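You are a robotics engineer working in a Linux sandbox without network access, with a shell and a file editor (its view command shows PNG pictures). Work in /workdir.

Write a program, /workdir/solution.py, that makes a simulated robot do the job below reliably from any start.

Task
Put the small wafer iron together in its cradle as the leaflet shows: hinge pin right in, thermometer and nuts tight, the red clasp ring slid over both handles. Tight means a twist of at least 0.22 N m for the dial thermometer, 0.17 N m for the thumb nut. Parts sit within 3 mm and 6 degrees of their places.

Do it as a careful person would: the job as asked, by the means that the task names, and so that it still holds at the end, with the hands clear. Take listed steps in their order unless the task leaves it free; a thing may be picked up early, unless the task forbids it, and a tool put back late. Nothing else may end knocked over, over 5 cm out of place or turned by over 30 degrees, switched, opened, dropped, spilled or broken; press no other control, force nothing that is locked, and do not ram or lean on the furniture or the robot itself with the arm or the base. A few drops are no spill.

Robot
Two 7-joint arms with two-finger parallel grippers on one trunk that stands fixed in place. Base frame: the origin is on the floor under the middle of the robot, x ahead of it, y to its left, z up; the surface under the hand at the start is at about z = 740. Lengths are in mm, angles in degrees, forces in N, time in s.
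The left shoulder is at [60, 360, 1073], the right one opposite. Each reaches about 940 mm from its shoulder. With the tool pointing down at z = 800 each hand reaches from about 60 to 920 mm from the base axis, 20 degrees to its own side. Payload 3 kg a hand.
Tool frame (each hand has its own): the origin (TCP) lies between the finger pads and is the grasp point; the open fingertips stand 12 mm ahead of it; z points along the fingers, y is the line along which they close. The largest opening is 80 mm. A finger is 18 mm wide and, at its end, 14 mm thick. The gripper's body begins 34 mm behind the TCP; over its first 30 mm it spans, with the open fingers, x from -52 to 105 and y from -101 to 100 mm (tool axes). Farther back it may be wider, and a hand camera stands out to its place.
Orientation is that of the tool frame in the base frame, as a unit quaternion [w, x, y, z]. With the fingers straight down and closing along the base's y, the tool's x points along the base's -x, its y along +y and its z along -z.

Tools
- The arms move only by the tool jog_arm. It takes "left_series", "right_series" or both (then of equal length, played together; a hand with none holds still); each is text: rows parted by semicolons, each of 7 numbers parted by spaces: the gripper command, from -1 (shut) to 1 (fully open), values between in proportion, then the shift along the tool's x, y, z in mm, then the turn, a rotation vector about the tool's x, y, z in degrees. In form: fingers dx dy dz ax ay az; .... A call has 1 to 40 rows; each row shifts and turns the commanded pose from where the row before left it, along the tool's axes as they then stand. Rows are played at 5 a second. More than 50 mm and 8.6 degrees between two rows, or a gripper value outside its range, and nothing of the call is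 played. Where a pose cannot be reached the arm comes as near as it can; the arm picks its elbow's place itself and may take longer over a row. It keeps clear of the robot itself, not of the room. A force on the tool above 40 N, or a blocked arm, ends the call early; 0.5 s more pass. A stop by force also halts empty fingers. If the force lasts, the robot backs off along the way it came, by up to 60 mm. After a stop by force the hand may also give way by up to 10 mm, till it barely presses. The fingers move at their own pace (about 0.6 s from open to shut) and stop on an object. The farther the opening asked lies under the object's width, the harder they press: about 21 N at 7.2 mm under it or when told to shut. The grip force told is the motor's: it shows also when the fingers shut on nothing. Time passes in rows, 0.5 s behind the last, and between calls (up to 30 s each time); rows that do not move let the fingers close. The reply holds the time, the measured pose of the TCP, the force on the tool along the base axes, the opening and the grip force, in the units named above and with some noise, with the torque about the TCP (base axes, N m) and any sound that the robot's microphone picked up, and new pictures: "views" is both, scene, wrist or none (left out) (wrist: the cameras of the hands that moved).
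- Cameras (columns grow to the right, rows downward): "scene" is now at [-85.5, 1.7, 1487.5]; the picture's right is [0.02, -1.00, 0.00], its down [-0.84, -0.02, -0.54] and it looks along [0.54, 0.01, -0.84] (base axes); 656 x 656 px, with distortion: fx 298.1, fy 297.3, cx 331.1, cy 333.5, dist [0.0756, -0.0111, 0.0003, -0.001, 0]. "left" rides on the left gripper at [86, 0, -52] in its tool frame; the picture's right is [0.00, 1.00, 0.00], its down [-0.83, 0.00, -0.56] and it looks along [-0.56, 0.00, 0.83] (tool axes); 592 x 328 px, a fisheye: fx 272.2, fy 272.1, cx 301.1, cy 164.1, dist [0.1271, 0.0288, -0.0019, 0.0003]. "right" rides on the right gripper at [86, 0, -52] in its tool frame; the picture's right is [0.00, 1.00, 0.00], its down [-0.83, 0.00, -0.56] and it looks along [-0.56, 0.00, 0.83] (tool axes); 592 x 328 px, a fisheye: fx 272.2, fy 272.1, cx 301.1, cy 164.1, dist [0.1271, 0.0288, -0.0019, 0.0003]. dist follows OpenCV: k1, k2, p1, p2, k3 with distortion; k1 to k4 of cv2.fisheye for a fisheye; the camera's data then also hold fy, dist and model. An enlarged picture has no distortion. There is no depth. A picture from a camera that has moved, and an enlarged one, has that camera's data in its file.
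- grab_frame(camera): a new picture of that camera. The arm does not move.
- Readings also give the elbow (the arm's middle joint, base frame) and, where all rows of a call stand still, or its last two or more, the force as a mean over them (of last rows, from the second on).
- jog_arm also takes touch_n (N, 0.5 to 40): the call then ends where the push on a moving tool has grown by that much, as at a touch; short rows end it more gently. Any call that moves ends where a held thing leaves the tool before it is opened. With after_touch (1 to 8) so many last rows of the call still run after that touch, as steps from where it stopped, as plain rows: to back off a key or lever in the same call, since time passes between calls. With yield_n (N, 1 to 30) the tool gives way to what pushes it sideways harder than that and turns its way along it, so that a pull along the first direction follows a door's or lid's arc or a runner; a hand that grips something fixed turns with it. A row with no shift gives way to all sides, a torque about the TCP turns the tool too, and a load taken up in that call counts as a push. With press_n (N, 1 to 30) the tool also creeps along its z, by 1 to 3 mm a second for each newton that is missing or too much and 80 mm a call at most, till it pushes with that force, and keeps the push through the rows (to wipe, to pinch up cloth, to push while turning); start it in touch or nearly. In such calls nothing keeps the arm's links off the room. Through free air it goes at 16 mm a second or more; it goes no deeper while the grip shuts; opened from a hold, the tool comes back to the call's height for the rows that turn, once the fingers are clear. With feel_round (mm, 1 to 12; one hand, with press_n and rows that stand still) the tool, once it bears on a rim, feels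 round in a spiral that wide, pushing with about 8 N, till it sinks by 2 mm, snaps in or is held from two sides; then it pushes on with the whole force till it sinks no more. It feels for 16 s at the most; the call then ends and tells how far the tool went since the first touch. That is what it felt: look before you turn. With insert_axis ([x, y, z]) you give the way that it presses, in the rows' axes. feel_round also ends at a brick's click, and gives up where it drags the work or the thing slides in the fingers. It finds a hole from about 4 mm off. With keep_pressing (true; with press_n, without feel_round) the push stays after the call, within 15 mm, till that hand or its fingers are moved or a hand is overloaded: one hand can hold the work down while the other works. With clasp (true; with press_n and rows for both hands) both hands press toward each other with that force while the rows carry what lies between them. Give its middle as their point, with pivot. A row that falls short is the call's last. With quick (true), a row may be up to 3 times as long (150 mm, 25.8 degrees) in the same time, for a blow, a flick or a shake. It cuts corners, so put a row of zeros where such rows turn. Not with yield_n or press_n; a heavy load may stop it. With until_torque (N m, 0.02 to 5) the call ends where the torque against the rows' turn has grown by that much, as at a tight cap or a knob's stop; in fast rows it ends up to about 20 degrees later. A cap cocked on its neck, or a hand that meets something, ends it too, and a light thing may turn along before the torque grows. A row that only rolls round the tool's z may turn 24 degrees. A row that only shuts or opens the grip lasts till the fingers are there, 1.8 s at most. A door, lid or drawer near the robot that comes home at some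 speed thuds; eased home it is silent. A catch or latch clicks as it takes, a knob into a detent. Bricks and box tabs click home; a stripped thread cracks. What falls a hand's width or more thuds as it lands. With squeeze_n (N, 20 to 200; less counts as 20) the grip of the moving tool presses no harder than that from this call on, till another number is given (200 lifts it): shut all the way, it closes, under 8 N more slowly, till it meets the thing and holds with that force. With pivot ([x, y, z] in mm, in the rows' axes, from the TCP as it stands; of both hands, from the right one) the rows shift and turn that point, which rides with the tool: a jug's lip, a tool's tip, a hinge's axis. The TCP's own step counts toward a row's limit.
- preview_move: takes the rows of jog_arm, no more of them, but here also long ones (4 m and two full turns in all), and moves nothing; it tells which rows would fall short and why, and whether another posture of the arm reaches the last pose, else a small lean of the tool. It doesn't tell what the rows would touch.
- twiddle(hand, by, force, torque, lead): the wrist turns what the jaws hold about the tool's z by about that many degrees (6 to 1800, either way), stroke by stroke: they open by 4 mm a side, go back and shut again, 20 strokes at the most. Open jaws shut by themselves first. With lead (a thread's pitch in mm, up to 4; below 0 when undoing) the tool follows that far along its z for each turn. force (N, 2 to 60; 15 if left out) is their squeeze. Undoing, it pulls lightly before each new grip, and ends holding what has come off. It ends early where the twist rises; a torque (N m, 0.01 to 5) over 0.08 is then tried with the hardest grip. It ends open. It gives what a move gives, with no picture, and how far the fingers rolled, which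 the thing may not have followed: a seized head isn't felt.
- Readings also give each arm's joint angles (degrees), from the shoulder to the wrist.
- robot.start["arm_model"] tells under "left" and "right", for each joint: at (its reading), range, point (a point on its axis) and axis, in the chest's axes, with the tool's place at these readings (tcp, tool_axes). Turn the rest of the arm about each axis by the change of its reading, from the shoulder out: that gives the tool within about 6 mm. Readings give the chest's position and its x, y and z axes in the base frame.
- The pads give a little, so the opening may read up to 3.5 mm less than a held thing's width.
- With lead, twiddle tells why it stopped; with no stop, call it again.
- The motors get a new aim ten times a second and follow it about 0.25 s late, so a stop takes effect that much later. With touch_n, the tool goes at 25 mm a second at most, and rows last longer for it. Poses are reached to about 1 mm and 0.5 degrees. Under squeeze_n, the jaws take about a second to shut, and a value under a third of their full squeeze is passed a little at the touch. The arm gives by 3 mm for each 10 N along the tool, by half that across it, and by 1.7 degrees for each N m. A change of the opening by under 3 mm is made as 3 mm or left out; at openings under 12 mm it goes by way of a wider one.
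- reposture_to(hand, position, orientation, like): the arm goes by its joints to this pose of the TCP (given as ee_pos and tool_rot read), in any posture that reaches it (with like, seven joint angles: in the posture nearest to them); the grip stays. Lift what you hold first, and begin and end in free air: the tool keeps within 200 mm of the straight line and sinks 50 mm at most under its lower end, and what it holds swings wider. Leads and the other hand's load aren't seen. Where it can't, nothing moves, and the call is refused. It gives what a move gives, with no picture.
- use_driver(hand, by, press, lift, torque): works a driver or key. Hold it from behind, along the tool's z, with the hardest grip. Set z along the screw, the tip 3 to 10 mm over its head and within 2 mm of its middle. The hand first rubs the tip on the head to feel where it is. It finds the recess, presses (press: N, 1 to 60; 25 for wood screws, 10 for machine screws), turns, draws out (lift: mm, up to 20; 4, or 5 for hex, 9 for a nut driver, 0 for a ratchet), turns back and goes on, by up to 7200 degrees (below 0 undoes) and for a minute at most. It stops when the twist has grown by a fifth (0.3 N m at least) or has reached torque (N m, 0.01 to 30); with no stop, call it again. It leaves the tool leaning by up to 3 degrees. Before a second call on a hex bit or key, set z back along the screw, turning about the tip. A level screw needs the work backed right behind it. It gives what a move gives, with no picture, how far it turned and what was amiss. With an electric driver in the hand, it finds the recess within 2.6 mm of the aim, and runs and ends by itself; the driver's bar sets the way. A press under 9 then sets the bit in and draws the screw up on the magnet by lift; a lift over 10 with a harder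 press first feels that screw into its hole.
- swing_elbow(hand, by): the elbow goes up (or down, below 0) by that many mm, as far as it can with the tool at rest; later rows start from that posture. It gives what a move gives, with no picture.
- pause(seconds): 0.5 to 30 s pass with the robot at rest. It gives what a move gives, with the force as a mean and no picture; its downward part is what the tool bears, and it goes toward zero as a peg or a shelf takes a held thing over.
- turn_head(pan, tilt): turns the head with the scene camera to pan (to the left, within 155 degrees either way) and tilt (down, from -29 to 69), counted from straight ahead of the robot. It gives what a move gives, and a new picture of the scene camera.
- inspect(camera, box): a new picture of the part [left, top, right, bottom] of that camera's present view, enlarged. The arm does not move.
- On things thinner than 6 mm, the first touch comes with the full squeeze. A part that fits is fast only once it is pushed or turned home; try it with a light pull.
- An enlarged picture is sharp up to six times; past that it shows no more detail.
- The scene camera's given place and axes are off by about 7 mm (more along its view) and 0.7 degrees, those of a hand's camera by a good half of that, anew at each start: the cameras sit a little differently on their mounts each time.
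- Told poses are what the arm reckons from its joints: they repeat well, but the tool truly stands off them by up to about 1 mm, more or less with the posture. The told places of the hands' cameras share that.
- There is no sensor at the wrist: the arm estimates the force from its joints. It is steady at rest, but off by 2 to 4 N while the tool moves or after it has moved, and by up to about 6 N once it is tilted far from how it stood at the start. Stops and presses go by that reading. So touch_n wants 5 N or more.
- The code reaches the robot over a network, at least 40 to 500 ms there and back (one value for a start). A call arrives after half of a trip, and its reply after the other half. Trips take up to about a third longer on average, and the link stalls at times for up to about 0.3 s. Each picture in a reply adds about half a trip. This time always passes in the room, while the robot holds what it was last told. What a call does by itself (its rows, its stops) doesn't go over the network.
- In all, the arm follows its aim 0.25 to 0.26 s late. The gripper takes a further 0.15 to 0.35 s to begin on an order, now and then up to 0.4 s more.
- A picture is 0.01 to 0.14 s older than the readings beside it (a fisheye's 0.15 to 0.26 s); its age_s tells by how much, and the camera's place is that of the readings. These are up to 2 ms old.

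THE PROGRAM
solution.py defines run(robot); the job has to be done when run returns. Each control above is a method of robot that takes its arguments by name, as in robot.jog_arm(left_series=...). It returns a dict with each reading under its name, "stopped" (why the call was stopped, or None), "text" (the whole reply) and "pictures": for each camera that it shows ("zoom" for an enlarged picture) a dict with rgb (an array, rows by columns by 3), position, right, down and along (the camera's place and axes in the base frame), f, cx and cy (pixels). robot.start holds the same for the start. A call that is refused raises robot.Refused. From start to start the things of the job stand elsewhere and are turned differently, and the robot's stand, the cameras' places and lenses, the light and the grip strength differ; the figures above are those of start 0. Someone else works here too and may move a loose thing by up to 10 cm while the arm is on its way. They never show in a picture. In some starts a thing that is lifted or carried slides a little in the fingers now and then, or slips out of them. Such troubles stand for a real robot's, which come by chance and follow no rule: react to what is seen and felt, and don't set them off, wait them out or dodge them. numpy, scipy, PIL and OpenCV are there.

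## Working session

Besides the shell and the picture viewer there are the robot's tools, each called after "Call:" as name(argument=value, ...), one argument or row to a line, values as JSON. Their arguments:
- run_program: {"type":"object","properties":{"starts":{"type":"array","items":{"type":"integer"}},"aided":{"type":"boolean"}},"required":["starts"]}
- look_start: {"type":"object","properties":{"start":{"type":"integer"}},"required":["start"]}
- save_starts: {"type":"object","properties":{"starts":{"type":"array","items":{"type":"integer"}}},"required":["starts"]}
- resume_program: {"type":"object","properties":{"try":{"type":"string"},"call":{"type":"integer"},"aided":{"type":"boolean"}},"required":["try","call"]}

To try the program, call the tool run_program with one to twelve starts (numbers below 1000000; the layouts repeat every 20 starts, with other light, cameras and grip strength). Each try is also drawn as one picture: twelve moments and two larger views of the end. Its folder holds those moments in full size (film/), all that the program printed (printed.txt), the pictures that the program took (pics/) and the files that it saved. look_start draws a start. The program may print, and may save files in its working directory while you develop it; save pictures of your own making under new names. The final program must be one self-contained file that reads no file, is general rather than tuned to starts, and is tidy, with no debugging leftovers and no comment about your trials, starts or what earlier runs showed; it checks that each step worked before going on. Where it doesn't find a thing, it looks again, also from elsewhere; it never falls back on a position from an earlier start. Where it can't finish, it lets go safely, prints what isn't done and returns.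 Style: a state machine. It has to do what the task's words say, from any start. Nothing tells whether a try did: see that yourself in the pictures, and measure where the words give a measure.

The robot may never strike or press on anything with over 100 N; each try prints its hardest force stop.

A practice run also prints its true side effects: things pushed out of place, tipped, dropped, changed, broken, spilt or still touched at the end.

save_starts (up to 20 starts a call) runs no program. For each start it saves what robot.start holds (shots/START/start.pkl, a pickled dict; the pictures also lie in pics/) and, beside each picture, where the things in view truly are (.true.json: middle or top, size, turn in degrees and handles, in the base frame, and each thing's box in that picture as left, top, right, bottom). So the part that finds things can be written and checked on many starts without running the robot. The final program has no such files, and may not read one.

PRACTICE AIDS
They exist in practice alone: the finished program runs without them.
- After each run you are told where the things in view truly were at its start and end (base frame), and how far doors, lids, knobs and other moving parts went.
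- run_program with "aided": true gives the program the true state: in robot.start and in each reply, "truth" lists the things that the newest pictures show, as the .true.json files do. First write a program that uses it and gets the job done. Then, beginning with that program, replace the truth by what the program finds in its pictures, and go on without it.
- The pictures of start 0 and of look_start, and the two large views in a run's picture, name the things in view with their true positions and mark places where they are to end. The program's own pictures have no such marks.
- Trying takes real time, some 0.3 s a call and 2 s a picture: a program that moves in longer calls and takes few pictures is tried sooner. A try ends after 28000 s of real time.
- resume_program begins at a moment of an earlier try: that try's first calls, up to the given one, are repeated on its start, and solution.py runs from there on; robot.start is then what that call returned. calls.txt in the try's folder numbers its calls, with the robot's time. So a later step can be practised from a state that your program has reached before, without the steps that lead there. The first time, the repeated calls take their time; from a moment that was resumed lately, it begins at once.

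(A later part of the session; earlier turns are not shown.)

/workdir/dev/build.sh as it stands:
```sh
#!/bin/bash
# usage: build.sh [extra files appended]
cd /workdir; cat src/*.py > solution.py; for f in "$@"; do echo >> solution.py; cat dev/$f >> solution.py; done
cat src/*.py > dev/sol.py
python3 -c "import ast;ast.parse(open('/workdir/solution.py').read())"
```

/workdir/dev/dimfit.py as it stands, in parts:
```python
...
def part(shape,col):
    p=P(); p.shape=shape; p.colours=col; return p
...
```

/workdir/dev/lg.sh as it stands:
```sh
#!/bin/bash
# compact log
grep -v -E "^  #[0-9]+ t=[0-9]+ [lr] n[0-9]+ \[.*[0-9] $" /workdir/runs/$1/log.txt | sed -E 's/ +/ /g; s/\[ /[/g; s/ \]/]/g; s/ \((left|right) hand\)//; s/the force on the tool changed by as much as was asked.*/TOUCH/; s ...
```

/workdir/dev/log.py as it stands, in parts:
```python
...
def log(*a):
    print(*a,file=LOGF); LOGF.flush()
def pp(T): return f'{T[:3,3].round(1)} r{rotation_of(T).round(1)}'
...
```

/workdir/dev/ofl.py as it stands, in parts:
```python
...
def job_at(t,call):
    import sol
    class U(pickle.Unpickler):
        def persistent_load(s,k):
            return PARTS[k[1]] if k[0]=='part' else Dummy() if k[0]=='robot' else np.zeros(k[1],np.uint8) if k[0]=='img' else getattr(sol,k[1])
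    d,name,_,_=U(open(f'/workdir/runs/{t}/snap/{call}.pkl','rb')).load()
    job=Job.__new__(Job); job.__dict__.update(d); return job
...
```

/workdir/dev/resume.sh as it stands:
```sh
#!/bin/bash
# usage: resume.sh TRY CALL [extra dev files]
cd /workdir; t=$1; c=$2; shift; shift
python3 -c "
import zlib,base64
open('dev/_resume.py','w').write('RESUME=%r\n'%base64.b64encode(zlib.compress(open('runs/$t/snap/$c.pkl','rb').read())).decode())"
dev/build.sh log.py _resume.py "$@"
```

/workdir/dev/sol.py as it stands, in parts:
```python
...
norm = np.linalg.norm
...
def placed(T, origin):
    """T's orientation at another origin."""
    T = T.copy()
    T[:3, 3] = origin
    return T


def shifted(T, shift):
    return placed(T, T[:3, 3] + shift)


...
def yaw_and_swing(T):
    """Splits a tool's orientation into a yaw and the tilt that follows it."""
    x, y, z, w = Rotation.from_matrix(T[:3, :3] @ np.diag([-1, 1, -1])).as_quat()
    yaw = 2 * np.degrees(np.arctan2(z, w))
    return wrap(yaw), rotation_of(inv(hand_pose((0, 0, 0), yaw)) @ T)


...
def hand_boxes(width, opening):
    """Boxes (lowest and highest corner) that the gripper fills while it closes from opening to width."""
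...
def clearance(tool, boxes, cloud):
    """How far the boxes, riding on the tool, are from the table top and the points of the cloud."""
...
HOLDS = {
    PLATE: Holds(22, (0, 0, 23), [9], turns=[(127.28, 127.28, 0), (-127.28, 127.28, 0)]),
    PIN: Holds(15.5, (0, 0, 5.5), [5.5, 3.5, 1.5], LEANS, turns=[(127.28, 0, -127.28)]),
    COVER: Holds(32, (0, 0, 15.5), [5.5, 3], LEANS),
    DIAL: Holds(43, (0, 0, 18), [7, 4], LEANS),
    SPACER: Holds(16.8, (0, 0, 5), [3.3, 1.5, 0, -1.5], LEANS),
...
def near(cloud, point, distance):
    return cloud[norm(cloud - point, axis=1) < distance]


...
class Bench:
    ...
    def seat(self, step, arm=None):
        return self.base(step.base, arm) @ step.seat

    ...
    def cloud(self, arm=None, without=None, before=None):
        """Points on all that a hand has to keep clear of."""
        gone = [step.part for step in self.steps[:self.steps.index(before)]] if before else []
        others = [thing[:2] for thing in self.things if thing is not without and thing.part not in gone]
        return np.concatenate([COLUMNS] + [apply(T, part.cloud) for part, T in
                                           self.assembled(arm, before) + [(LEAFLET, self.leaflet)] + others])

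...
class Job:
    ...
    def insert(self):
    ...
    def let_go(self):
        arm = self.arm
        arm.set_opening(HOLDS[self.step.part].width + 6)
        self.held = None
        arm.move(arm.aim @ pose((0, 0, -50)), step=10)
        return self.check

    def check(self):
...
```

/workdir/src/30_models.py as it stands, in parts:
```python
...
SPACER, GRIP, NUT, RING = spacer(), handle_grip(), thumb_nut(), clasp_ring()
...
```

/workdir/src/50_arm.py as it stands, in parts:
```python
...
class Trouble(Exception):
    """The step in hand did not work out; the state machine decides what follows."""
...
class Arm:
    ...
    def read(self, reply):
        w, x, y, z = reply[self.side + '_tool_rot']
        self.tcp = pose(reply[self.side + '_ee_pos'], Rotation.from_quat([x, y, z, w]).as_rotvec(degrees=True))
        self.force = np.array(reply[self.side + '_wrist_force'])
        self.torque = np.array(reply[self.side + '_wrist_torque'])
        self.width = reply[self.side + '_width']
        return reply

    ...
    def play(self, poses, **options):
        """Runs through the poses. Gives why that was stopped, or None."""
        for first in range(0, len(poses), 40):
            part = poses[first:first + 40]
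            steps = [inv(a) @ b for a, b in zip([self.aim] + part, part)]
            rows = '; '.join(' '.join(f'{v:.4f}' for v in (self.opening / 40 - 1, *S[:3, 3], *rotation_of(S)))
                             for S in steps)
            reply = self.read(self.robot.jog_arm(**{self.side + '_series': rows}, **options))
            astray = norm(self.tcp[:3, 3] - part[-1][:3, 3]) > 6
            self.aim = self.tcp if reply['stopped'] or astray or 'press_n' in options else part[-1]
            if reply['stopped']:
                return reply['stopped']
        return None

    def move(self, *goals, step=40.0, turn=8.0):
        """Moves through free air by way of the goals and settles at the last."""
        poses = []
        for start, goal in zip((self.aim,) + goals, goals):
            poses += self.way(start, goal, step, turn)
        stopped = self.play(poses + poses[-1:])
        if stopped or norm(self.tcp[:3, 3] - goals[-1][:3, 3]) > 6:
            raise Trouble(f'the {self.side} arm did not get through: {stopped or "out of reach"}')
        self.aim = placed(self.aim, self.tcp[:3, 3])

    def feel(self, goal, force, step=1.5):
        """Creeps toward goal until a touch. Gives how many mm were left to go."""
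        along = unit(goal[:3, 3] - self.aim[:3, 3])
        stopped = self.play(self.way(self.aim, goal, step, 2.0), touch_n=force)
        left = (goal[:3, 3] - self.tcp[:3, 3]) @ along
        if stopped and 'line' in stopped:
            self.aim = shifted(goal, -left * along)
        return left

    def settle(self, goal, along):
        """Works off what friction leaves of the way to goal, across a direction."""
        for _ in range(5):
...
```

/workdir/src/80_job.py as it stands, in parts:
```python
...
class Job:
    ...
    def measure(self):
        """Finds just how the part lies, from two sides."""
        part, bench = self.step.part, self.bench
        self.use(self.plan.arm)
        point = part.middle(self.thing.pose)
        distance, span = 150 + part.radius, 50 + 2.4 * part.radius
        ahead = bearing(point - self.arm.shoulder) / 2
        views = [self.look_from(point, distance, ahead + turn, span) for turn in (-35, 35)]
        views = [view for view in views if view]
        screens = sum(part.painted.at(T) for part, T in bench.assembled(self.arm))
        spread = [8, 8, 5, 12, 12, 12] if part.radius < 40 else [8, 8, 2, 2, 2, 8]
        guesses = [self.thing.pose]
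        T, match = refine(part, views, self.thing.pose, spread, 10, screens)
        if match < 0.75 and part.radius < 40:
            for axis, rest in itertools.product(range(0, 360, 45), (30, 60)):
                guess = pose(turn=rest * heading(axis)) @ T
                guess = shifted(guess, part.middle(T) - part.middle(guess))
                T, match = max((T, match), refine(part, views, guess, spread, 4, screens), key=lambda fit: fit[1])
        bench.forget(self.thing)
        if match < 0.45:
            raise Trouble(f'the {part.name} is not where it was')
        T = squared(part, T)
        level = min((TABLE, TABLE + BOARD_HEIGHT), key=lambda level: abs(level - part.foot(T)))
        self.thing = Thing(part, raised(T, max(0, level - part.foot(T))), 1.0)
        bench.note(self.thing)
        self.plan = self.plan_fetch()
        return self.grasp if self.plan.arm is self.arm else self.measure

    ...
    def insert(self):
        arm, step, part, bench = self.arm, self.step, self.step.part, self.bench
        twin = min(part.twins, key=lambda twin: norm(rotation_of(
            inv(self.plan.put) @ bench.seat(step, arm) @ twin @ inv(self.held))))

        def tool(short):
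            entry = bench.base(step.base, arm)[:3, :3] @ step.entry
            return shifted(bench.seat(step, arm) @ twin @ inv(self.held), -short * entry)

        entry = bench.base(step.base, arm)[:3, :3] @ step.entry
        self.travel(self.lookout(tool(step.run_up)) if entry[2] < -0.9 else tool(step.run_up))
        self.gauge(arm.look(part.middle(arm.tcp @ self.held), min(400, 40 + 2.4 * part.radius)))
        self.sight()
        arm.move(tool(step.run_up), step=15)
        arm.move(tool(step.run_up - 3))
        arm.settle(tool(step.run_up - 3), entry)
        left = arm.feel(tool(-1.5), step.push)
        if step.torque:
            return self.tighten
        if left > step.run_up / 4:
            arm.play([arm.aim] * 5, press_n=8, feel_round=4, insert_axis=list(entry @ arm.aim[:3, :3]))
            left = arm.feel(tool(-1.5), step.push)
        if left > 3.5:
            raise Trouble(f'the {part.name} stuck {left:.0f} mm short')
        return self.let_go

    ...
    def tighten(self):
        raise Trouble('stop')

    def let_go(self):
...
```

```bash
cd /workdir; dev/lg.sh 016_start20 | tail -n +11; dev/lg.sh 016_start27 | tail -n +11
```

```text
 stock 15 1.5s parts board(424,-244 0.76) handle grip(586,-391 0.69) hinge pin(422,-178 0.76) thermometer(642,-257 0.69) clasp ring(448,-464 0.51) thumb nut(406,-396 0.77) thumb nut(451,-247 0.72) upper plate(405,266 0.60) heat co
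== choose (call 30)
 plan upper plate 0.0s right 1.6 open 36 take [399. 184. 767.] yaw 176 sw [-0. 0.] put [592. 75. 802.] yaw 0 sw [0. 0.]
== measure upper plate (call 30)
 fit upper plate [16, 17] [-1.2 -3.17 0.09 0. 0.17 0.62] 0.8
 plan upper plate 0.0s right 1.6 open 36 take [398. 181. 767.] yaw 176 sw [-0. 0.] put [592. 75. 802.] yaw 0 sw [0. 0.]
== grasp upper plate (call 34)
 fit upper plate [18] [0.2 -0.03 -0.17 0. -0. 0.14] 0.76
 #38 t=91 r n13 {'touch_n': 8} [397.9 180.5 766.5] err [-0.15 -0.42 -0.01] [-0.1 0.1 0.2] F [0.1 0.4 1.6] w 36.1 0.0 
== insert upper plate (call 40)
 fit upper plate [19] [0.13 0.57 0.23 -0.11 -0.12 0.03] 0.71
 track [20] [0.86 -0.3 -0.16] [0.01 -0. -0.31] 0.83 0.4s
 fit mark [20] [0.01 0.03 -0.01 0. 0. -0.] 0.83
 #52 t=122 r n18 {'touch_n': 10} [593.2 75.7 801.5] err [0.07 0.58 0.87] [0. -0. 0.4] F [1.1 0.1 0.7] w 21.4 42.2 
== let_go upper plate (call 52)
== check upper plate (call 54)
 fit upper plate [21] [0.31 0.32 -0.58 0.05 0.17 0.56] 0.79
== choose upper plate (call 55)
 plan hinge pin 1.2s left 4.2 open 29.5 take [392. -177. 763.] yaw -1 sw [0. 0.] put [558. 173. 791.] yaw -0 sw [30. 0.]
== measure hinge pin (call 55)
 fit hinge pin [22, 23] [2.49 -3.11 0.02 -0.99 0.03 0.89] 0.84
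 plan hinge pin 1.2s left 4.2 open 29.5 take [395. -180. 763.] yaw -0 sw [0. 0.] put [558. 173. 791.] yaw -0 sw [30. 0.]
== grasp hinge pin (call 60)
 fit hinge pin [24] [-0.68 -0.29 -0.02 -0. 0. 0.] 0.81
 #64 t=151 l n13 {'touch_n': 8} [394.7 -180.7 763.7] err [0.71 -0.44 0.68] [0.1 0.2 -0.2] F [0.9 -0.2 0.4] w 29.7 0.0 
== insert hinge pin (call 66)
 fit hinge pin [25] [0. -0.25 0.3 0. 0.89 0.86] 0.71
 track [26] [0.16 -0.36 -0.32] [0.01 -0.02 -0.13] 0.7 1.3s
 fit mark [26] [-0.05 -0.05 -0. -0. 0. -0.] 0.68
 #72 t=173 l n40 {'touch_n': 20} [559.8 173. 791.4] err [-0.69 0.25 0.01] [0.1 0.1 -0.5] F [-3.4 2.7 1.7] w 14.5 42.3 
== let_go hinge pin (call 72)
== check hinge pin (call 74)
 fit hinge pin [27] [0.5 0.53 0.1 0.01 -0.07 -0.03] 0.93
== choose hinge pin (call 75)
 plan heat cover 0.5s left 1.6 open 46 take [663. 315. 763.] yaw -46 sw [0. -0.] put [593. 75. 810.] yaw -75 sw [-0. 0.]
== measure heat cover (call 75)
 fit heat cover [28, 29] [-0.74 3.76 0.49 -0.09 -0.25 -0.5] 0.62
 plan heat cover 0.6s left 1.6 open 46 take [662. 319. 763.] yaw -45 sw [-0. -0.] put [593. 75. 810.] yaw -75 sw [-0. 0.]
== grasp heat cover (call 79)
 fit heat cover [30] [0.04 0.41 -0.17 0. 0. 0.] 0.71
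 #83 t=195 l n13 {'touch_n': 8} [662.1 318.6 763.6] err [-0.36 -0.37 0.68] [0.3 0.1 -0.] F [1.8 -0.9 1.5] w 46.5 0.1 
== insert heat cover (call 85)
 fit heat cover [31] [-0.1 -0.57 1.23 -0.03 0.34 -0.01] 0.71
 track [32] [1.88 0.16 -0.03] [-0. 0. -0.04] 0.82 1.4s
 fit mark [32] [0.03 -0.03 0. 0. 0. -0.] 0.79
 #91 t=216 l n28 {'touch_n': 7.0} [594.3 75.6 812.3] err [-0.29 0.13 1.63] [0.2 0.1 0.1] F [-0.2 -1.1 0.3] w 33.1 41.8 
== let_go heat cover (call 91)
== check heat cover (call 93)
 fit heat cover [33] [-0.09 0.47 0.75 0.24 -0.14 0.01] 0.82
== choose heat cover (call 94)
 plan thermometer 0.1s right 0.1 open 57 take [642. -257. 764.] yaw 60 sw [-0. 0.] put [593. 75. 834.] yaw 90 sw [-0. 0.]
== measure thermometer (call 94)
 fit thermometer [34, 35] [1.1 2.93 -0.36 0.41 -1.12 -0.31] 0.74
 fit thermometer [34, 35] [0.02 -5.89 -1.64 -29.72 0.14 -0.85] 0.73
 fit thermometer [34, 35] [0.02 1.73 3.31 2.56 -2.52 -4.18] 0.27
 fit thermometer [34, 35] [4.22 -4.19 -1.53 -21.2 -20.97 -0.82] 0.75
 fit thermometer [34, 35] [2.52 -2.24 -1.97 -1.99 -1.77 0.3] 0.22
 fit thermometer [34, 35] [5.96 -0.09 -1.51 -0.34 -29.81 -0.38] 0.75
 fit thermometer [34, 35] [1.35 -0.93 -1.48 -1.44 -10.82 2.41] 0.24
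 fit thermometer [34, 35] [4.19 4.13 -1.5 21.02 -20.82 1.1] 0.75
 fit thermometer [34, 35] [-0.66 0.54 0.93 2.35 -0.66 -0.85] 0.21
 fit thermometer [34, 35] [-0.02 5.92 -1.6 29.77 0.08 0.2] 0.74
 fit thermometer [34, 35] [2.8 -1.15 -2.08 4.7 -1.87 3.99] 0.27
 fit thermometer [34, 35] [-4.11 4.22 -1.7 21.16 20.88 0.22] 0.74
 fit thermometer [34, 35] [3.98 3.03 -1.8 17.51 7.78 11.56] 0.31
 fit thermometer [34, 35] [-5.76 0.12 -1.72 0.36 29.41 -0.1] 0.73
 fit thermometer [34, 35] [1.34 1.45 -1.13 2.69 14.57 4.53] 0.34
 fit thermometer [34, 35] [-4.01 -4.05 -1.69 -20.62 20.77 -0.61] 0.74
 fit thermometer [34, 35] [3.4 -3.86 -1.26 -20.28 6.71 -16.] 0.34
 plan thermometer 0.1s right 0.1 open 57 take [643. -254. 764.] yaw 60 sw [0. -0.] put [593. 75. 834.] yaw 90 sw [-0. 0.]
== grasp thermometer (call 99)
 fit thermometer [36] [-0.27 -0.52 0. 0. -0. 0.] 0.75
 #103 t=241 r n13 {'touch_n': 8} [642.2 -254.7 764.5] err [-0.12 -0.34 0.9] [0. 0.2 0.1] F [0.5 -0.3 1.6] w 57.5 0.1 
== insert thermometer (call 105)
 fit thermometer [37] [0.11 0.04 0.71 0.01 0.03 -0.] 0.72
 track [38] [0.94 -1.26 0.32] [-0. -0. 0.] 0.71 1.9s
 fit mark [38] [0.05 0.43 0.01 -0. 0. -0.] 0.77
 #111 t=259 r n13 {'touch_n': 7.0} [594.3 74.5 838.9] err [0.04 0.22 4.65] [-0. -0.1 0.3] F [0.8 0.4 0.7] w 42.8 41.7 stopped in row 13: TOUCH
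== tighten thermometer (call 111)
!! trouble stop
 stock 15 1.4s parts board(557,-236 0.74) handle grip(722,-338 0.65) hinge pin(560,-170 0.62) clasp ring(584,-425 0.63) thumb nut(633,-393 0.84) thumb nut(565,-271 0.81) upper plate(543,267 0.59) heat cover(739,368 0.67) thermomet
== choose (call 30)
 plan upper plate 0.0s left 1.7 open 36 take [558. 187. 767.] yaw -170 sw [-0. 0.] put [742. 76. 802.] yaw 0 sw [0. 0.]
== measure upper plate (call 30)
 fit upper plate [16, 17] [-0.76 -4.3 -0.02 0.13 -0.05 0.52] 0.83
 plan upper plate 0.0s left 1.7 open 36 take [557. 182. 767.] yaw -169 sw [-0. 0.] put [742. 76. 802.] yaw 0 sw [0. 0.]
== grasp upper plate (call 34)
 fit upper plate [18] [-0.37 0.52 -0.1 -0. -0. 0.04] 0.79
 #38 t=85 l n13 {'touch_n': 8} [557.1 182.9 766.5] err [0.64 0.01 -0.14] [-0. 0.1 -0.2] F [0.2 0.4 -0.7] w 35.6 0.2 
== insert upper plate (call 40)
 fit upper plate [19] [-0.25 -0.13 0.34 -0.1 0.01 0.04] 0.75
 track [20] [0.5 -0.36 -0.] [0. 0. -0.1] 0.93 0.4s
 fit mark [20] [-0.01 -0.02 -0. 0. 0. -0.] 0.93
 #51 t=110 l n18 {'touch_n': 10} [741. 75.3 801.3] err [-0.45 -0.12 0.66] [0.1 -0. -0.3] F [0.6 -0.4 -1.1] w 21.4 35.6 
== let_go upper plate (call 51)
== check upper plate (call 53)
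 fit upper plate [21] [-0.17 -0.41 -0.72 0.15 0.2 -0.19] 0.79
== choose upper plate (call 54)
 plan hinge pin 0.7s left 4.0 open 29.5 take [532. -165. 764.] yaw -8 sw [0. 6.] put [708. 173. 791.] yaw 0 sw [30. 0.]
== measure hinge pin (call 54)
 fit hinge pin [22, 23] [2.4 -4.87 -2.07 3.32 -6.64 2.6] 0.82
 plan hinge pin 0.9s left 4.0 open 29.5 take [534. -170. 763.] yaw -5 sw [0. -0.] put [708. 173. 791.] yaw 0 sw [30. 0.]
== grasp hinge pin (call 58)
 fit hinge pin [24] [-0.7 0.21 -0.04 0. 0. 0.] 0.89
 #62 t=128 l n13 {'touch_n': 8} [533.4 -169.7 763.1] err [0.56 -0.02 0.11] [0. 0.1 0.1] F [0.6 -1.6 0.2] w 28.5 0.1 
== insert hinge pin (call 64)
 fit hinge pin [25] [-0.06 -0.12 0.24 0.01 6.25 0.39] 0.84
 track [26] [-0.28 0.35 -0.01] [0. 0. -0.01] 0.67 1.4s
 fit mark [26] [-0.06 0. -0.01 -0. 0. 0.] 0.62
 #70 t=149 l n39 {'touch_n': 20} [707.8 173.1 790.9] err [-0.9 -0.58 -0.58] [0.1 -0.1 -0.3] F [-6.2 1.4 4.2] w 14.5 36.3 
== let_go hinge pin (call 70)
== check hinge pin (call 72)
 fit hinge pin [27] [0.18 0.46 -0.06 0.01 -0.04 -0.08] 0.89
== choose hinge pin (call 73)
 plan heat cover 0.3s left 1.7 open 46 take [739. 368. 763.] yaw -45 sw [0. -0.] put [742. 75. 811.] yaw -60 sw [0. -0.]
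== measure heat cover (call 73)
 fit heat cover [28, 29] [0.03 4.61 0.06 -0.3 -0.34 1.62] 0.58
 plan heat cover 0.3s left 1.7 open 46 take [739. 373. 763.] yaw -45 sw [-0. -0.] put [742. 75. 811.] yaw -60 sw [0. -0.]
== grasp heat cover (call 77)
 fit heat cover [30] [-0.41 -0.22 -0. 0. 0. -0.] 0.01
!! trouble the heat cover has been moved
```

```bash
cd /workdir; cat > dev/h1.py <<'E'
def HOOK(job,state):
    arm=job.arm
    def tw(**k):
        r=arm.read(job.robot.twiddle(hand=arm.side,**k)); arm.aim,arm.opening=arm.tcp,arm.width
        log('   ->',pp(arm.tcp),yaw_and_swing(arm.tcp)[0].round(),arm.force,arm.torque,arm.width); return r
    tw(by=360,lead=1.0,torque=0.3)
    tw(by=360,lead=1.0,torque=0.3)
    r=tw(by=1800,lead=1.0,torque=0.3)
    log(r['text'])
    job.let_go(); job.check()
    return None
E
dev/resume.sh 016_start20 111 h1.py
```

```text
(no output)
```

Call:
resume_program(
  try="016_start20",
  call=111,
)

```text
start 20: the program ran to its end; ended at 395 s after 6 calls; force stops 0; side effects: none; picture: runs/017_start20/film.png
truly, at the start (base frame, mm): upper baking plate middle [404.0, 263.0, 766.0], turned 86.0 degrees; hinge pin middle [424.0, -180.0, 756.0], turned -90.0 degrees; heat cover middle [663.0, 319.0, 751.0], turned -4.0 degrees; handle grip middle [588.0, -387.0, 747.0], turned 124.0 degrees; clasp ring middle [447.0, -456.0, 754.0], turned 149.0 degrees; heat spacer middle [364.0, -48.0, 745.0], turned -113.0 degrees; heat spacer middle [477.0, -66.0, 745.0], turned -14.0 degrees; dial thermometer middle [643.0, -254.0, 752.0], turned 140.0 degrees; thumb nut middle [457.0, -250.0, 754.0], turned -90.0 degrees; thumb nut middle [414.0, -399.0, 746.0], turned 157.0 degrees; small iron lower half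 middle [592.0, -5.0, 779.0], turned -90.0 degrees; iron parts board middle [427.0, -245.0, 746.0], turned -90.0 degrees; leaflet middle [823.0, -14.0, 873.0], turned -95.0 degrees
truly, at the end (base frame, mm): upper baking plate middle [594.0, -6.0, 801.0], turned -89.0 degrees; hinge pin middle [583.0, 170.0, 784.0], turned -90.0 degrees; heat cover middle [593.0, 75.0, 799.0], turned -33.0 degrees; handle grip middle [588.0, -387.0, 747.0], turned 124.0 degrees; clasp ring middle [447.0, -456.0, 754.0], turned 149.0 degrees; heat spacer middle [364.0, -48.0, 745.0], turned -113.0 degrees; heat spacer middle [477.0, -66.0, 745.0], turned -14.0 degrees; dial thermometer middle [593.0, 76.0, 822.0], turned 154.0 degrees; thumb nut middle [457.0, -250.0, 754.0], turned -90.0 degrees; thumb nut middle [414.0, -399.0, 746.0], turned 157.0 degrees; small iron lower half middle [592.0, -5.0, 779.0], turned -90.0 degrees; leaflet middle [823.0, -14.0, 873.0], turned -95.0 degrees; gas knob middle [371.0, 635.0, 768.0], turned -90.0 degrees; burner cup middle [467.0, 605.0, 766.0], turned -90.0 degrees; burner cap middle [412.0, 535.0, 748.0], turned -90.0 degrees; knob rest middle [377.0, 635.0, 746.0], turned -90.0 degrees
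truly, parts that move: take-home box lid flap turns from 90 (shut) to 0 (open) degrees: 0 at the start, 0 to 0 on the way, 0 at the end; take-home box left lid wing turns from 90 (shut) to 0 (open) degrees: 0 at the start, 0 to 0 on the way, 0 at the end; take-home box lid turns from 90 (shut) to 0 (open) degrees: 0 at the start, 0 to 0 on the way, 0 at the end; take-home box left back ear turns from 90 (shut) to 0 (open) degrees: 0 at the start, 0 to 0 on the way, 0 at the end
```

```bash
cd /workdir; dev/lg.sh 017_start20 400
```

```text
 #112 t=291 twiddle {'hand': 'right', 'by': 360, 'lead': 1.0, 'torque': 0.3} | fingers rolled: 360.0 | strokes: 4
 -> [594. 74.1 838.1] r[127.4 -126.7 -0.5] 90.0 [0.7 -0.3 0.5] [0.1 -0.07 0.03] 65.1
 #113 t=324 twiddle {'hand': 'right', 'by': 360, 'lead': 1.0, 'torque': 0.3} | fingers rolled: 360.0 | strokes: 4
 -> [594.5 74.1 837.] r[127.5 -126.8 -0.4] 90.0 [0.4 0.4 0.9] [-0.02 -0.08 0.] 65.1
 #114 t=391 twiddle {'hand': 'right', 'by': 1800, 'lead': 1.0, 'torque': 0.3} | fingers rolled: 739.0 | strokes: 7 | stopped: the twist at the wrist rose to the torque asked for
 -> [593.6 74.3 834.6] r[159.3 -82.8 -0.7] 125.0 [0.8 1. 0.4] [0.02 -0.1 0.08] 65.8
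clock: 391.4
left_ee_pos: [381.5, 560.4, 1051.0]
left_tool_rot: [-0.002, 0.001, 1.0, 0.0]
left_wrist_force: [0.6, 0.9, 1.2]
left_mean force: [0.52, 0.93, 1.23]
left_wrist_torque: [0.0, 0.03, 0.0]
left_width: 38.2
left_finger_force: 0.1
left_joint angles: [-68.5, -34.5, 34.5, 149.4, 21.1, 61.9, -49.4]
left_elbow: [58.2, 229.0, 1372.0]
right_ee_pos: [593.6, 74.3, 834.6]
right_tool_rot: [0.004, 0.887, -0.461, -0.004]
right_wrist_force: [0.8, 1.0, 0.4]
right_mean force: [0.9, 0.93, 0.44]
right_wrist_torque: [0.02, -0.1, 0.08]
right_width: 65.8
right_finger_force: 0.1
right_joint angles: [16.2, 45.6, 27.2, 92.3, -25.3, 48.9, -71.7]
right_elbow: [315.9, -246.1, 1242.0]
chest position: [-0.1, -0.0, 1072.9]
chest axes: [[1.0, 0.0, 0.0], [0.0, 1.0, 0.0], [0.0, 0.0, 1.0]]
head pan, tilt: [-0.1, 48.0]
fingers rolled: 739.0
strokes: 7
stopped: the twist at the wrist rose to the torque asked for
 fit thermometer [39] [0.34 -0.15 -0.22 0.12 0.15 -0.] 0.42
```

```bash
cd /workdir; cat > dev/h1.py <<'E'
def HOOK(job,state):
    state(); arm=job.arm
    d=np.array([1.,0,0])
    for f in (10,20,30):
        arm.feel(shifted(arm.aim,12*d),f,0.7)
    arm.play([arm.aim]*3)
    arm.feel(shifted(arm.aim,-8*d),8,0.5)
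    arm.play([arm.aim]*3)
    arm.feel(shifted(arm.aim,16*d),25,0.7)
    job.let_go(); job.check()
    return None
E
dev/resume.sh 016_start20 66 h1.py
```

```text
(no output)
```

Call:
resume_program(
  try="016_start20",
  call=66,
)

```text
start 20: the program ran to its end; ended at 200 s after 15 calls; force stops 0; side effects: none; picture: runs/018_start20/film.png
truly, at the start (base frame, mm): upper baking plate middle [404.0, 263.0, 766.0], turned 86.0 degrees; hinge pin middle [424.0, -180.0, 756.0], turned -90.0 degrees; heat cover middle [663.0, 319.0, 751.0], turned -4.0 degrees; handle grip middle [588.0, -387.0, 747.0], turned 124.0 degrees; clasp ring middle [447.0, -456.0, 754.0], turned 149.0 degrees; heat spacer middle [364.0, -48.0, 745.0], turned -113.0 degrees; heat spacer middle [477.0, -66.0, 745.0], turned -14.0 degrees; dial thermometer middle [643.0, -254.0, 752.0], turned 140.0 degrees; thumb nut middle [457.0, -250.0, 754.0], turned -90.0 degrees; thumb nut middle [414.0, -399.0, 746.0], turned 157.0 degrees; small iron lower half middle [592.0, -5.0, 779.0], turned -90.0 degrees; iron parts board middle [427.0, -245.0, 746.0], turned -90.0 degrees; leaflet middle [823.0, -14.0, 873.0], turned -95.0 degrees
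truly, at the end (base frame, mm): upper baking plate middle [594.0, -7.0, 801.0], turned -90.0 degrees; hinge pin middle [589.0, 169.0, 784.0], turned -91.0 degrees; heat cover middle [663.0, 319.0, 751.0], turned -4.0 degrees; handle grip middle [588.0, -387.0, 747.0], turned 124.0 degrees; clasp ring middle [447.0, -456.0, 754.0], turned 149.0 degrees; heat spacer middle [364.0, -48.0, 745.0], turned -113.0 degrees; heat spacer middle [477.0, -66.0, 745.0], turned -14.0 degrees; dial thermometer middle [643.0, -254.0, 752.0], turned 140.0 degrees; thumb nut middle [457.0, -250.0, 754.0], turned -90.0 degrees; thumb nut middle [414.0, -399.0, 746.0], turned 157.0 degrees; small iron lower half middle [592.0, -5.0, 779.0], turned -91.0 degrees; leaflet middle [823.0, -14.0, 873.0], turned -95.0 degrees; take-home box lid flap middle [502.0, -622.0, 741.0], turned to 0.0 degrees (shut 90.0, open 0.0); take-home box left lid wing middle [399.0, -717.0, 741.0], turned to 0.0 degrees (shut 90.0, open 0.0); take-home box lid middle [502.0, -720.0, 741.0], turned to 0.0 degrees (shut 90.0, open 0.0); pan support middle [582.0, 577.0, 775.0], turned -90.0 degrees
truly, parts that move: take-home box lid flap turns from 90 (shut) to 0 (open) degrees: 0 at the start, 0 to 0 on the way, 0 at the end; take-home box left lid wing turns from 90 (shut) to 0 (open) degrees: 0 at the start, 0 to 0 on the way, 0 at the end; take-home box lid turns from 90 (shut) to 0 (open) degrees: 0 at the start, 0 to 0 on the way, 0 at the end; take-home box left back ear turns from 90 (shut) to 0 (open) degrees: 0 at the start, 0 to 0 on the way, 0 at the end
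Traceback (most recent call last):
  File "solution.py", line 1366, in run
    if HOOK: state=HOOK(job,state)
                   ~~~~^^^^^^^^^^^
  File "solution.py", line 1381, in HOOK
    job.let_go(); job.check()
    ~~~~~~~~~~^^
  File "solution.py", line 1247, in let_go
    arm.move(arm.aim @ pose((0, 0, -50)), step=10)
    ~~~~~~~~^^^^^^^^^^^^^^^^^^^^^^^^^^^^^^^^^^^^^^
  File "solution.py", line 702, in move
    raise Trouble(f'the {self.side} arm did not get through: {stopped or "out of reach"}')
<run_path>.Trouble: the left arm did not get through: out of reach
```

```bash
cd /workdir; cut -c1-260 runs/018_start20/log.txt | tail -14 | sed 's/  */ /g'
```

```text
Traceback (most recent call last):
 File "solution.py", line 1366, in run
 if HOOK: state=HOOK(job,state)
 ~~~~^^^^^^^^^^^
 File "solution.py", line 1381, in HOOK
 job.let_go(); job.check()
 ~~~~~~~~~~^^
 File "solution.py", line 1247, in let_go
 arm.move(arm.aim @ pose((0, 0, -50)), step=10)
 ~~~~~~~~^^^^^^^^^^^^^^^^^^^^^^^^^^^^^^^^^^^^^^
 File "solution.py", line 702, in move
 raise Trouble(f'the {self.side} arm did not get through: {stopped or "out of reach"}')
<run_path>.Trouble: the left arm did not get through: out of reach
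```

```bash
cd /workdir; grep "#" runs/018_start20/log.txt | tail -10 | sed 's/  */ /g' | cut -c1-330; python3 dev/vw.py 017_start20 39 016_start20 27 38 -c 3 -s 520 -raw
```

```text
 #72 t=173 l n39 {'touch_n': 20} [559.3 173.1 791.4] err [-1.58 0.45 -0.04] [ 0.1 0.1 -0.3] F [-2.3 1. 1.1] T [-0.01 0.07 -0.06] w 14.5 42.2 
 #73 t=175 l n18 {'touch_n': 10} [559.7 172.8 791.3] err [-13.18 0.15 -0.14] [ 0.1 -0.1 -0.3] F [1.4 2.4 0.3] T [-0.02 0.07 -0.04] w 14.5 42.7 stopped in row 6 (left hand): the force on the tool changed by as much as was asked; the commanded pose now lies on the row's line, as far along as the tool got
 #74 t=178 l n18 {'touch_n': 20} [559.8 173. 791.3] err [-11.9 0.35 -0.14] [ 0.1 0.1 -0.3] F [ 1.7 2.3 -0.5] T [-0.03 0.2 -0.2 ] w 14.5 41.8 stopped in row 12 (left hand): the force on the tool changed by as much as was asked; the commanded pose now lies on the row's line, as far along as the tool got
 #75 t=183 l n18 {'touch_n': 30} [561.1 172.6 790.8] err [-10.7 -0.05 -0.64] [-0. 0.4 -0.4] F [ 1.1 1.8 -1.4] T [-0.12 0.09 -0.09] w 14.5 42.0 stopped in row 18 (left hand): the force on the tool changed by as much as was asked; the commanded pose now lies on the row's line, as far along as the tool got
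 #76 t=184 l n3 [560.6 172.8 790.8] err [-0.5 0.15 -0.64] [-0. 0.3 -0.1] F [-0.1 -0.5 -3. ] T [ 0. 0.2 -0.19] w 14.5 42.3 
 #77 t=188 l n16 {'touch_n': 8} [553.4 172.9 791.2] err [ 0.3 0.25 -0.24] [-0. 0.2 0. ] F [ 3.4 1.5 -2.7] T [ 0.14 0.14 -0.12] w 14.5 41.9 
 #78 t=190 l n3 [553.3 172.9 791.2] err [ 0.2 0.25 -0.24] [-0. 0.2 0. ] F [ 2.9 2.1 -2.4] T [ 0.13 0.12 -0.1 ] w 14.5 42.0 
 #79 t=195 l n23 {'touch_n': 25} [561.4 172.4 791.1] err [-7.7 -0.25 -0.34] [-0. 0.6 -0.6] F [-17.2 3.4 2.6] T [ 0.23 0.08 -0.19] w 14.5 42.3 
 #80 t=198 l n1 [561.2 172.5 791.2] err [-0.2 0.1 0.1] [-0. -0. -0.] F [ 3.2 -0.6 0.3] T [ 0.22 -0.02 -0.09] w 21.4 0.1 
 #81 t=200 l n7 [569. 198.5 834.6] err [7.14 1.17 0.16] [ 0. -0.5 0.5] F [ 3.1 -1. 0.6] T [ 0.31 0.09 -0.13] w 21.4 0.1 
```

View /tmp/m.png

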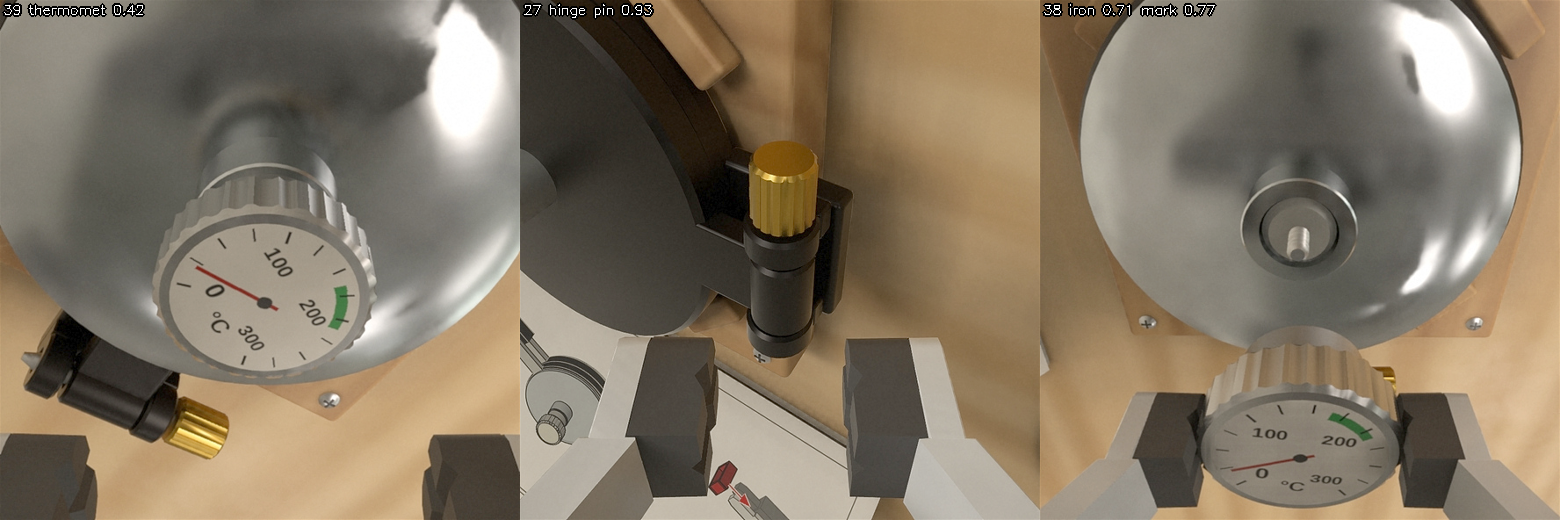

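```bash
cd /workdir; python3 - <<'E'
p='src/50_arm.py'; s=open(p).read()
s=s.replace('''            astray = norm(self.tcp[:3, 3] - part[-1][:3, 3]) > 6
            self.aim = self.tcp if reply['stopped'] or astray or 'press_n' in options else part[-1]
''','''            self.aim = self.tcp if reply['stopped'] or 'press_n' in options else part[-1]
''')
s=s.replace('''        if stopped or norm(self.tcp[:3, 3] - goals[-1][:3, 3]) > 6:
            raise Trouble(f'the {self.side} arm did not get through: {stopped or "out of reach"}')
        self.aim = placed(self.aim, self.tcp[:3, 3])
''','''        self.aim = placed(self.aim, self.tcp[:3, 3])
        if stopped or norm(self.tcp[:3, 3] - goals[-1][:3, 3]) > 7:
            raise Trouble(f'the {self.side} arm did not get through: {stopped or "out of reach"}')
''')
s=s.replace('''            self.aim = shifted(goal, -left * along)
        return left
''','''            self.aim = shifted(goal, -left * along)
        elif not stopped and left > 1.2:
            self.play([shifted(goal, -left * along)])
        return left
''')
open(p,'w').write(s)
p='src/80_job.py'; s=open(p).read()
s=s.replace("left = arm.feel(tool(-1.5), step.push)","left = arm.feel(tool(-10), step.push) - 10")
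s=s.replace("if left > 3.5:","if left > 2.5:")
s=s.replace("""        raise Trouble('stop')
""","""        arm, step = self.arm, self.step
        for _ in range(4):
            reply = arm.read(self.robot.twiddle(hand=arm.side, by=1800, lead=1.0, torque=1.4 * step.torque))
            arm.aim, arm.opening = arm.tcp, arm.width
            if reply['stopped']:
                break
        return self.let_go
""")
s=s.replace("        if match < 0.75 and part.radius < 40:","        if match < 0.65 and part.radius < 40:")
open(p,'w').write(s)
E
cat > dev/h1.py <<'E'
def HOOK(job,state):
    state(); job.let_go(); return job.check
E
dev/resume.sh 016_start20 111 h1.py
```

```text
(no output)
```

Call:
resume_program(
  try="016_start20",
  call=111,
)

```text
start 20: the program ran to its end; ended at 524 s after 65 calls; force stops 0; side effects: none; picture: runs/019_start20/film.png
truly, at the start (base frame, mm): upper baking plate middle [404.0, 263.0, 766.0], turned 86.0 degrees; hinge pin middle [424.0, -180.0, 756.0], turned -90.0 degrees; heat cover middle [663.0, 319.0, 751.0], turned -4.0 degrees; handle grip middle [588.0, -387.0, 747.0], turned 124.0 degrees; clasp ring middle [447.0, -456.0, 754.0], turned 149.0 degrees; heat spacer middle [364.0, -48.0, 745.0], turned -113.0 degrees; heat spacer middle [477.0, -66.0, 745.0], turned -14.0 degrees; dial thermometer middle [643.0, -254.0, 752.0], turned 140.0 degrees; thumb nut middle [457.0, -250.0, 754.0], turned -90.0 degrees; thumb nut middle [414.0, -399.0, 746.0], turned 157.0 degrees; small iron lower half middle [592.0, -5.0, 779.0], turned -90.0 degrees; iron parts board middle [427.0, -245.0, 746.0], turned -90.0 degrees; leaflet middle [823.0, -14.0, 873.0], turned -95.0 degrees
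truly, at the end (base frame, mm): upper baking plate middle [594.0, -6.0, 801.0], turned -89.0 degrees; hinge pin middle [582.0, 170.0, 784.0], turned -90.0 degrees; heat cover middle [593.0, 75.0, 799.0], turned -33.0 degrees; handle grip middle [595.0, -98.0, 805.0], turned 91.0 degrees; clasp ring middle [447.0, -456.0, 754.0], turned 149.0 degrees; heat spacer middle [596.0, -129.0, 793.0], turned -127.0 degrees; heat spacer middle [595.0, -69.0, 793.0], turned 17.0 degrees; dial thermometer middle [593.0, 76.0, 822.0], turned 153.0 degrees; thumb nut middle [457.0, -250.0, 754.0], turned -90.0 degrees; thumb nut middle [414.0, -399.0, 746.0], turned 157.0 degrees; small iron lower half middle [592.0, -5.0, 779.0], turned -90.0 degrees; leaflet middle [823.0, -14.0, 873.0], turned -95.0 degrees; iron parts board middle [427.0, -245.0, 746.0], turned -90.0 degrees; gas knob middle [371.0, 635.0, 768.0], turned -90.0 degrees; burner cup middle [467.0, 605.0, 766.0], turned -90.0 degrees; burner cap middle [412.0, 535.0, 748.0], turned -90.0 degrees
truly, parts that move: take-home box lid flap turns from 90 (shut) to 0 (open) degrees: 0 at the start, 0 to 0 on the way, 0 at the end
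trouble no hand can take the thumb nut call 176
```

```bash
cd /workdir; dev/lg.sh 019_start20 250
```

```text
 #112 t=329 twiddle {'hand': 'right', 'by': 1800, 'lead': 1.0, 'torque': 0.308} | fingers rolled: 1070.0 | strokes: 7
 #113 t=383 twiddle {'hand': 'right', 'by': 1800, 'lead': 1.0, 'torque': 0.308} | fingers rolled: 389.0 | strokes: 5 | stopped: the twist at the wrist rose to the torque asked for
== check thermometer (call 115)
 fit thermometer [39] [0.26 -0.07 -0.24 0.09 0.08 -0.] 0.43
== choose thermometer (call 116)
 plan spacer 3.4s right 2.2 open 30.8 take [476. -64. 754.] yaw 45 sw [0. -0.] put [594. -71. 802.] yaw 75 sw [0. 0.]
== measure spacer (call 116)
 fit spacer [40, 41] [0.76 -1.94 -0.28 0.31 -0.29 -2.04] 0.81
 plan spacer 3.4s right 2.2 open 30.8 take [476. -66. 754.] yaw 45 sw [-0. -0.] put [594. -71. 802.] yaw 75 sw [0. 0.]
== grasp spacer (call 120)
 fit spacer [42] [-0.5 -0.38 0.02 0. -0. 0.] 0.9
 #124 t=410 r n13 {'touch_n': 8} [475.7 -66.8 755.4] err [-0.16 -0.17 1.08] [0.2 -0.2 0.4] F [0.5 0.2 3.] w 30.8 0.1 
== insert spacer (call 126)
 fit spacer [43] [0.11 0.17 0.08 0.06 -0.38 -0.] 0.94
 track [44] [-0.91 1.2 -0.1] [0.03 0. 0.47] 0.66 2.1s
 fit mark [44] [-0.04 -0.14 -0.01 0. 0. -0.] 0.78
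 #134 t=432 r n37 {'touch_n': 7.0} [594.6 -69.9 803.4] err [0.65 -0.36 10.08] [-0.2 0.1 0.2] F [1.1 0. 2.5] w 15.6 41.9 stopped in row 31: TOUCH
== let_go spacer (call 134)
== check spacer (call 136)
 fit spacer [45] [0.39 0. 0.5 0.14 -0.08 -0.01] 0.7
== choose spacer (call 137)
 plan spacer 1.1s right 1.9 open 30.8 take [363. -44. 754.] yaw 90 sw [0. 0.] put [594. -129. 802.] yaw 75 sw [-0. 0.]
== measure spacer (call 137)
 fit spacer [46, 47] [0.93 -4. -0.27 0.59 -0.28 -0.77] 0.8
 plan spacer 1.2s right 1.9 open 30.8 take [364. -48. 754.] yaw 90 sw [0. -0.] put [594. -129. 802.] yaw 75 sw [-0. 0.]
== grasp spacer (call 141)
 fit spacer [48] [0.02 -0.88 0.02 0. 0. -0.] 0.89
 #145 t=454 r n13 {'touch_n': 8} [364. -49.2 754.] err [0.12 -0.07 -0.32] [-0.1 -0.2 0.4] F [1.8 -1.5 1.1] w 30.6 0.1 
== insert spacer (call 147)
 fit spacer [49] [0.16 0.08 0.13 0.02 -0.78 0.] 0.93
 track [50] [-1.2 -0.42 -0.07] [0.01 -0. 0.42] 0.58 2.3s
 fit mark [50] [0. 0.09 -0.01 0. 0. 0.] 0.84
 #153 t=474 r n36 {'touch_n': 7.0} [595.4 -130. 802.4] err [0.77 -0.53 10.53] [-0.1 -0.4 0.3] F [-0.1 0.9 2.5] w 15.6 41.9 stopped in row 32: TOUCH
== let_go spacer (call 153)
== check spacer (call 155)
 fit spacer [51] [0.72 0.06 0.62 0.11 -0.05 0.01] 0.71
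== choose spacer (call 156)
 plan handle grip 0.4s right 1.0 open 44 take [586. -391. 755.] yaw 123 sw [-0. 0.] put [594. -100. 812.] yaw 91 sw [-0. 0.]
== measure handle grip (call 156)
 fit handle grip [52, 53] [2.04 4.09 -0.61 0.11 -0.22 1.] 0.79
 plan handle grip 0.4s right 1.0 open 44 take [588. -387. 755.] yaw 124 sw [0. 0.] put [594. -100. 812.] yaw 91 sw [-0. 0.]
== grasp handle grip (call 160)
 fit handle grip [54] [0.15 -0.44 -0.08 -0. -0. -0.04] 0.9
 #164 t=497 r n13 {'touch_n': 8} [587.6 -388.1 754.9] err [-0.23 -0.38 0.38] [-0. 0. 0.6] F [1. 0.3 1.2] w 43.7 0.1 
== insert handle grip (call 166)
 fit handle grip [55] [0.06 0.33 0.9 0.14 -0.19 -0.1] 0.81
 track [56] [0.2 0.91 0.04] [-0.01 -0.01 0.1] 0.59 2.5s
 fit mark [56] [0.01 -0. 0. -0. -0. 0.] 0.93
 #173 t=520 r n30 {'touch_n': 7.0} [594.9 -98.8 813.3] err [0.37 0.2 9.77] [0.2 -0.2 0.3] F [0.5 -0.4 1.7] w 29.4 41.9 stopped in row 27: TOUCH
== let_go handle grip (call 173)
== check handle grip (call 175)
 fit handle grip [57] [0.05 0.23 0.15 0.3 0.07 0.31] 0.84
== choose handle grip (call 176)
 plan thumb nut 0.1s None
!! trouble no hand can take the thumb nut
```

```bash
cd /workdir; cat > /tmp/t.py <<'E'
import sys; sys.path.insert(0,'/workdir/dev')
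from ofl import *
job=job_at('019_start20',176); b=job.bench
for t in b.things: print(t.part.name,pp(t.pose),t.trust)
step=[s for s in b.steps if not s.done][0]; arm=job.arms[1]
T=b.seat(step,arm); cl=near(b.cloud(arm),T[:3,3],260)
for hold,p in HOLDS[NUT].ways[::6]:
    print(pp(hold),[round(clearance(T@tw@hold,hand_boxes(22.5,28.5),cl),1) for tw in NUT.twins[:24:2]])
E
python3 /tmp/t.py;  python3 dev/vw.py 019_start20 44 45 50 55 56 57 -c 3 -s 520
```

```text
parts board [ 424.4 -243.7  740. ] r[ 0.   0.  89.5] 0.7636100408857293
clasp ring [ 447.9 -464.3  746.7] r[  0.    0.  140.9] 0.5116099669230392
thumb nut [ 410.8 -399.9  751.3] r[-106.2   35.3  106.2] 0.7689215831646945
thumb nut [ 456.3 -249.8  759.3] r[-112.8   26.   112.8] 0.7151812588096708
[-0.   0.  15.1] r[  0. 180.   0.] [np.float64(4.1), np.float64(4.1), np.float64(4.1), np.float64(4.1), np.float64(4.1), np.float64(4.1), np.float64(4.1), np.float64(4.1), np.float64(4.1), np.float64(4.1), np.float64(4.1), np.float64(4.1)]
[-0.   0.  17.1] r[  0. 180.   0.] [np.float64(6.1), np.float64(6.1), np.float64(6.1), np.float64(6.1), np.float64(6.1), np.float64(6.1), np.float64(6.1), np.float64(6.1), np.float64(6.1), np.float64(6.1), np.float64(6.1), np.float64(6.1)]
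[-0.   0.  18.6] r[  0. 180.   0.] [np.float64(7.6), np.float64(7.6), np.float64(7.6), np.float64(7.6), np.float64(7.6), np.float64(7.6), np.float64(7.6), np.float64(7.6), np.float64(7.6), np.float64(7.6), np.float64(7.6), np.float64(7.6)]
[-0.   0.  20.1] r[  0. 180.   0.] [np.float64(8.3), np.float64(8.3), np.float64(8.3), np.float64(8.3), np.float64(8.3), np.float64(8.3), np.float64(8.3), np.float64(8.3), np.float64(8.3), np.float64(8.3), np.float64(8.3), np.float64(8.3)]
```

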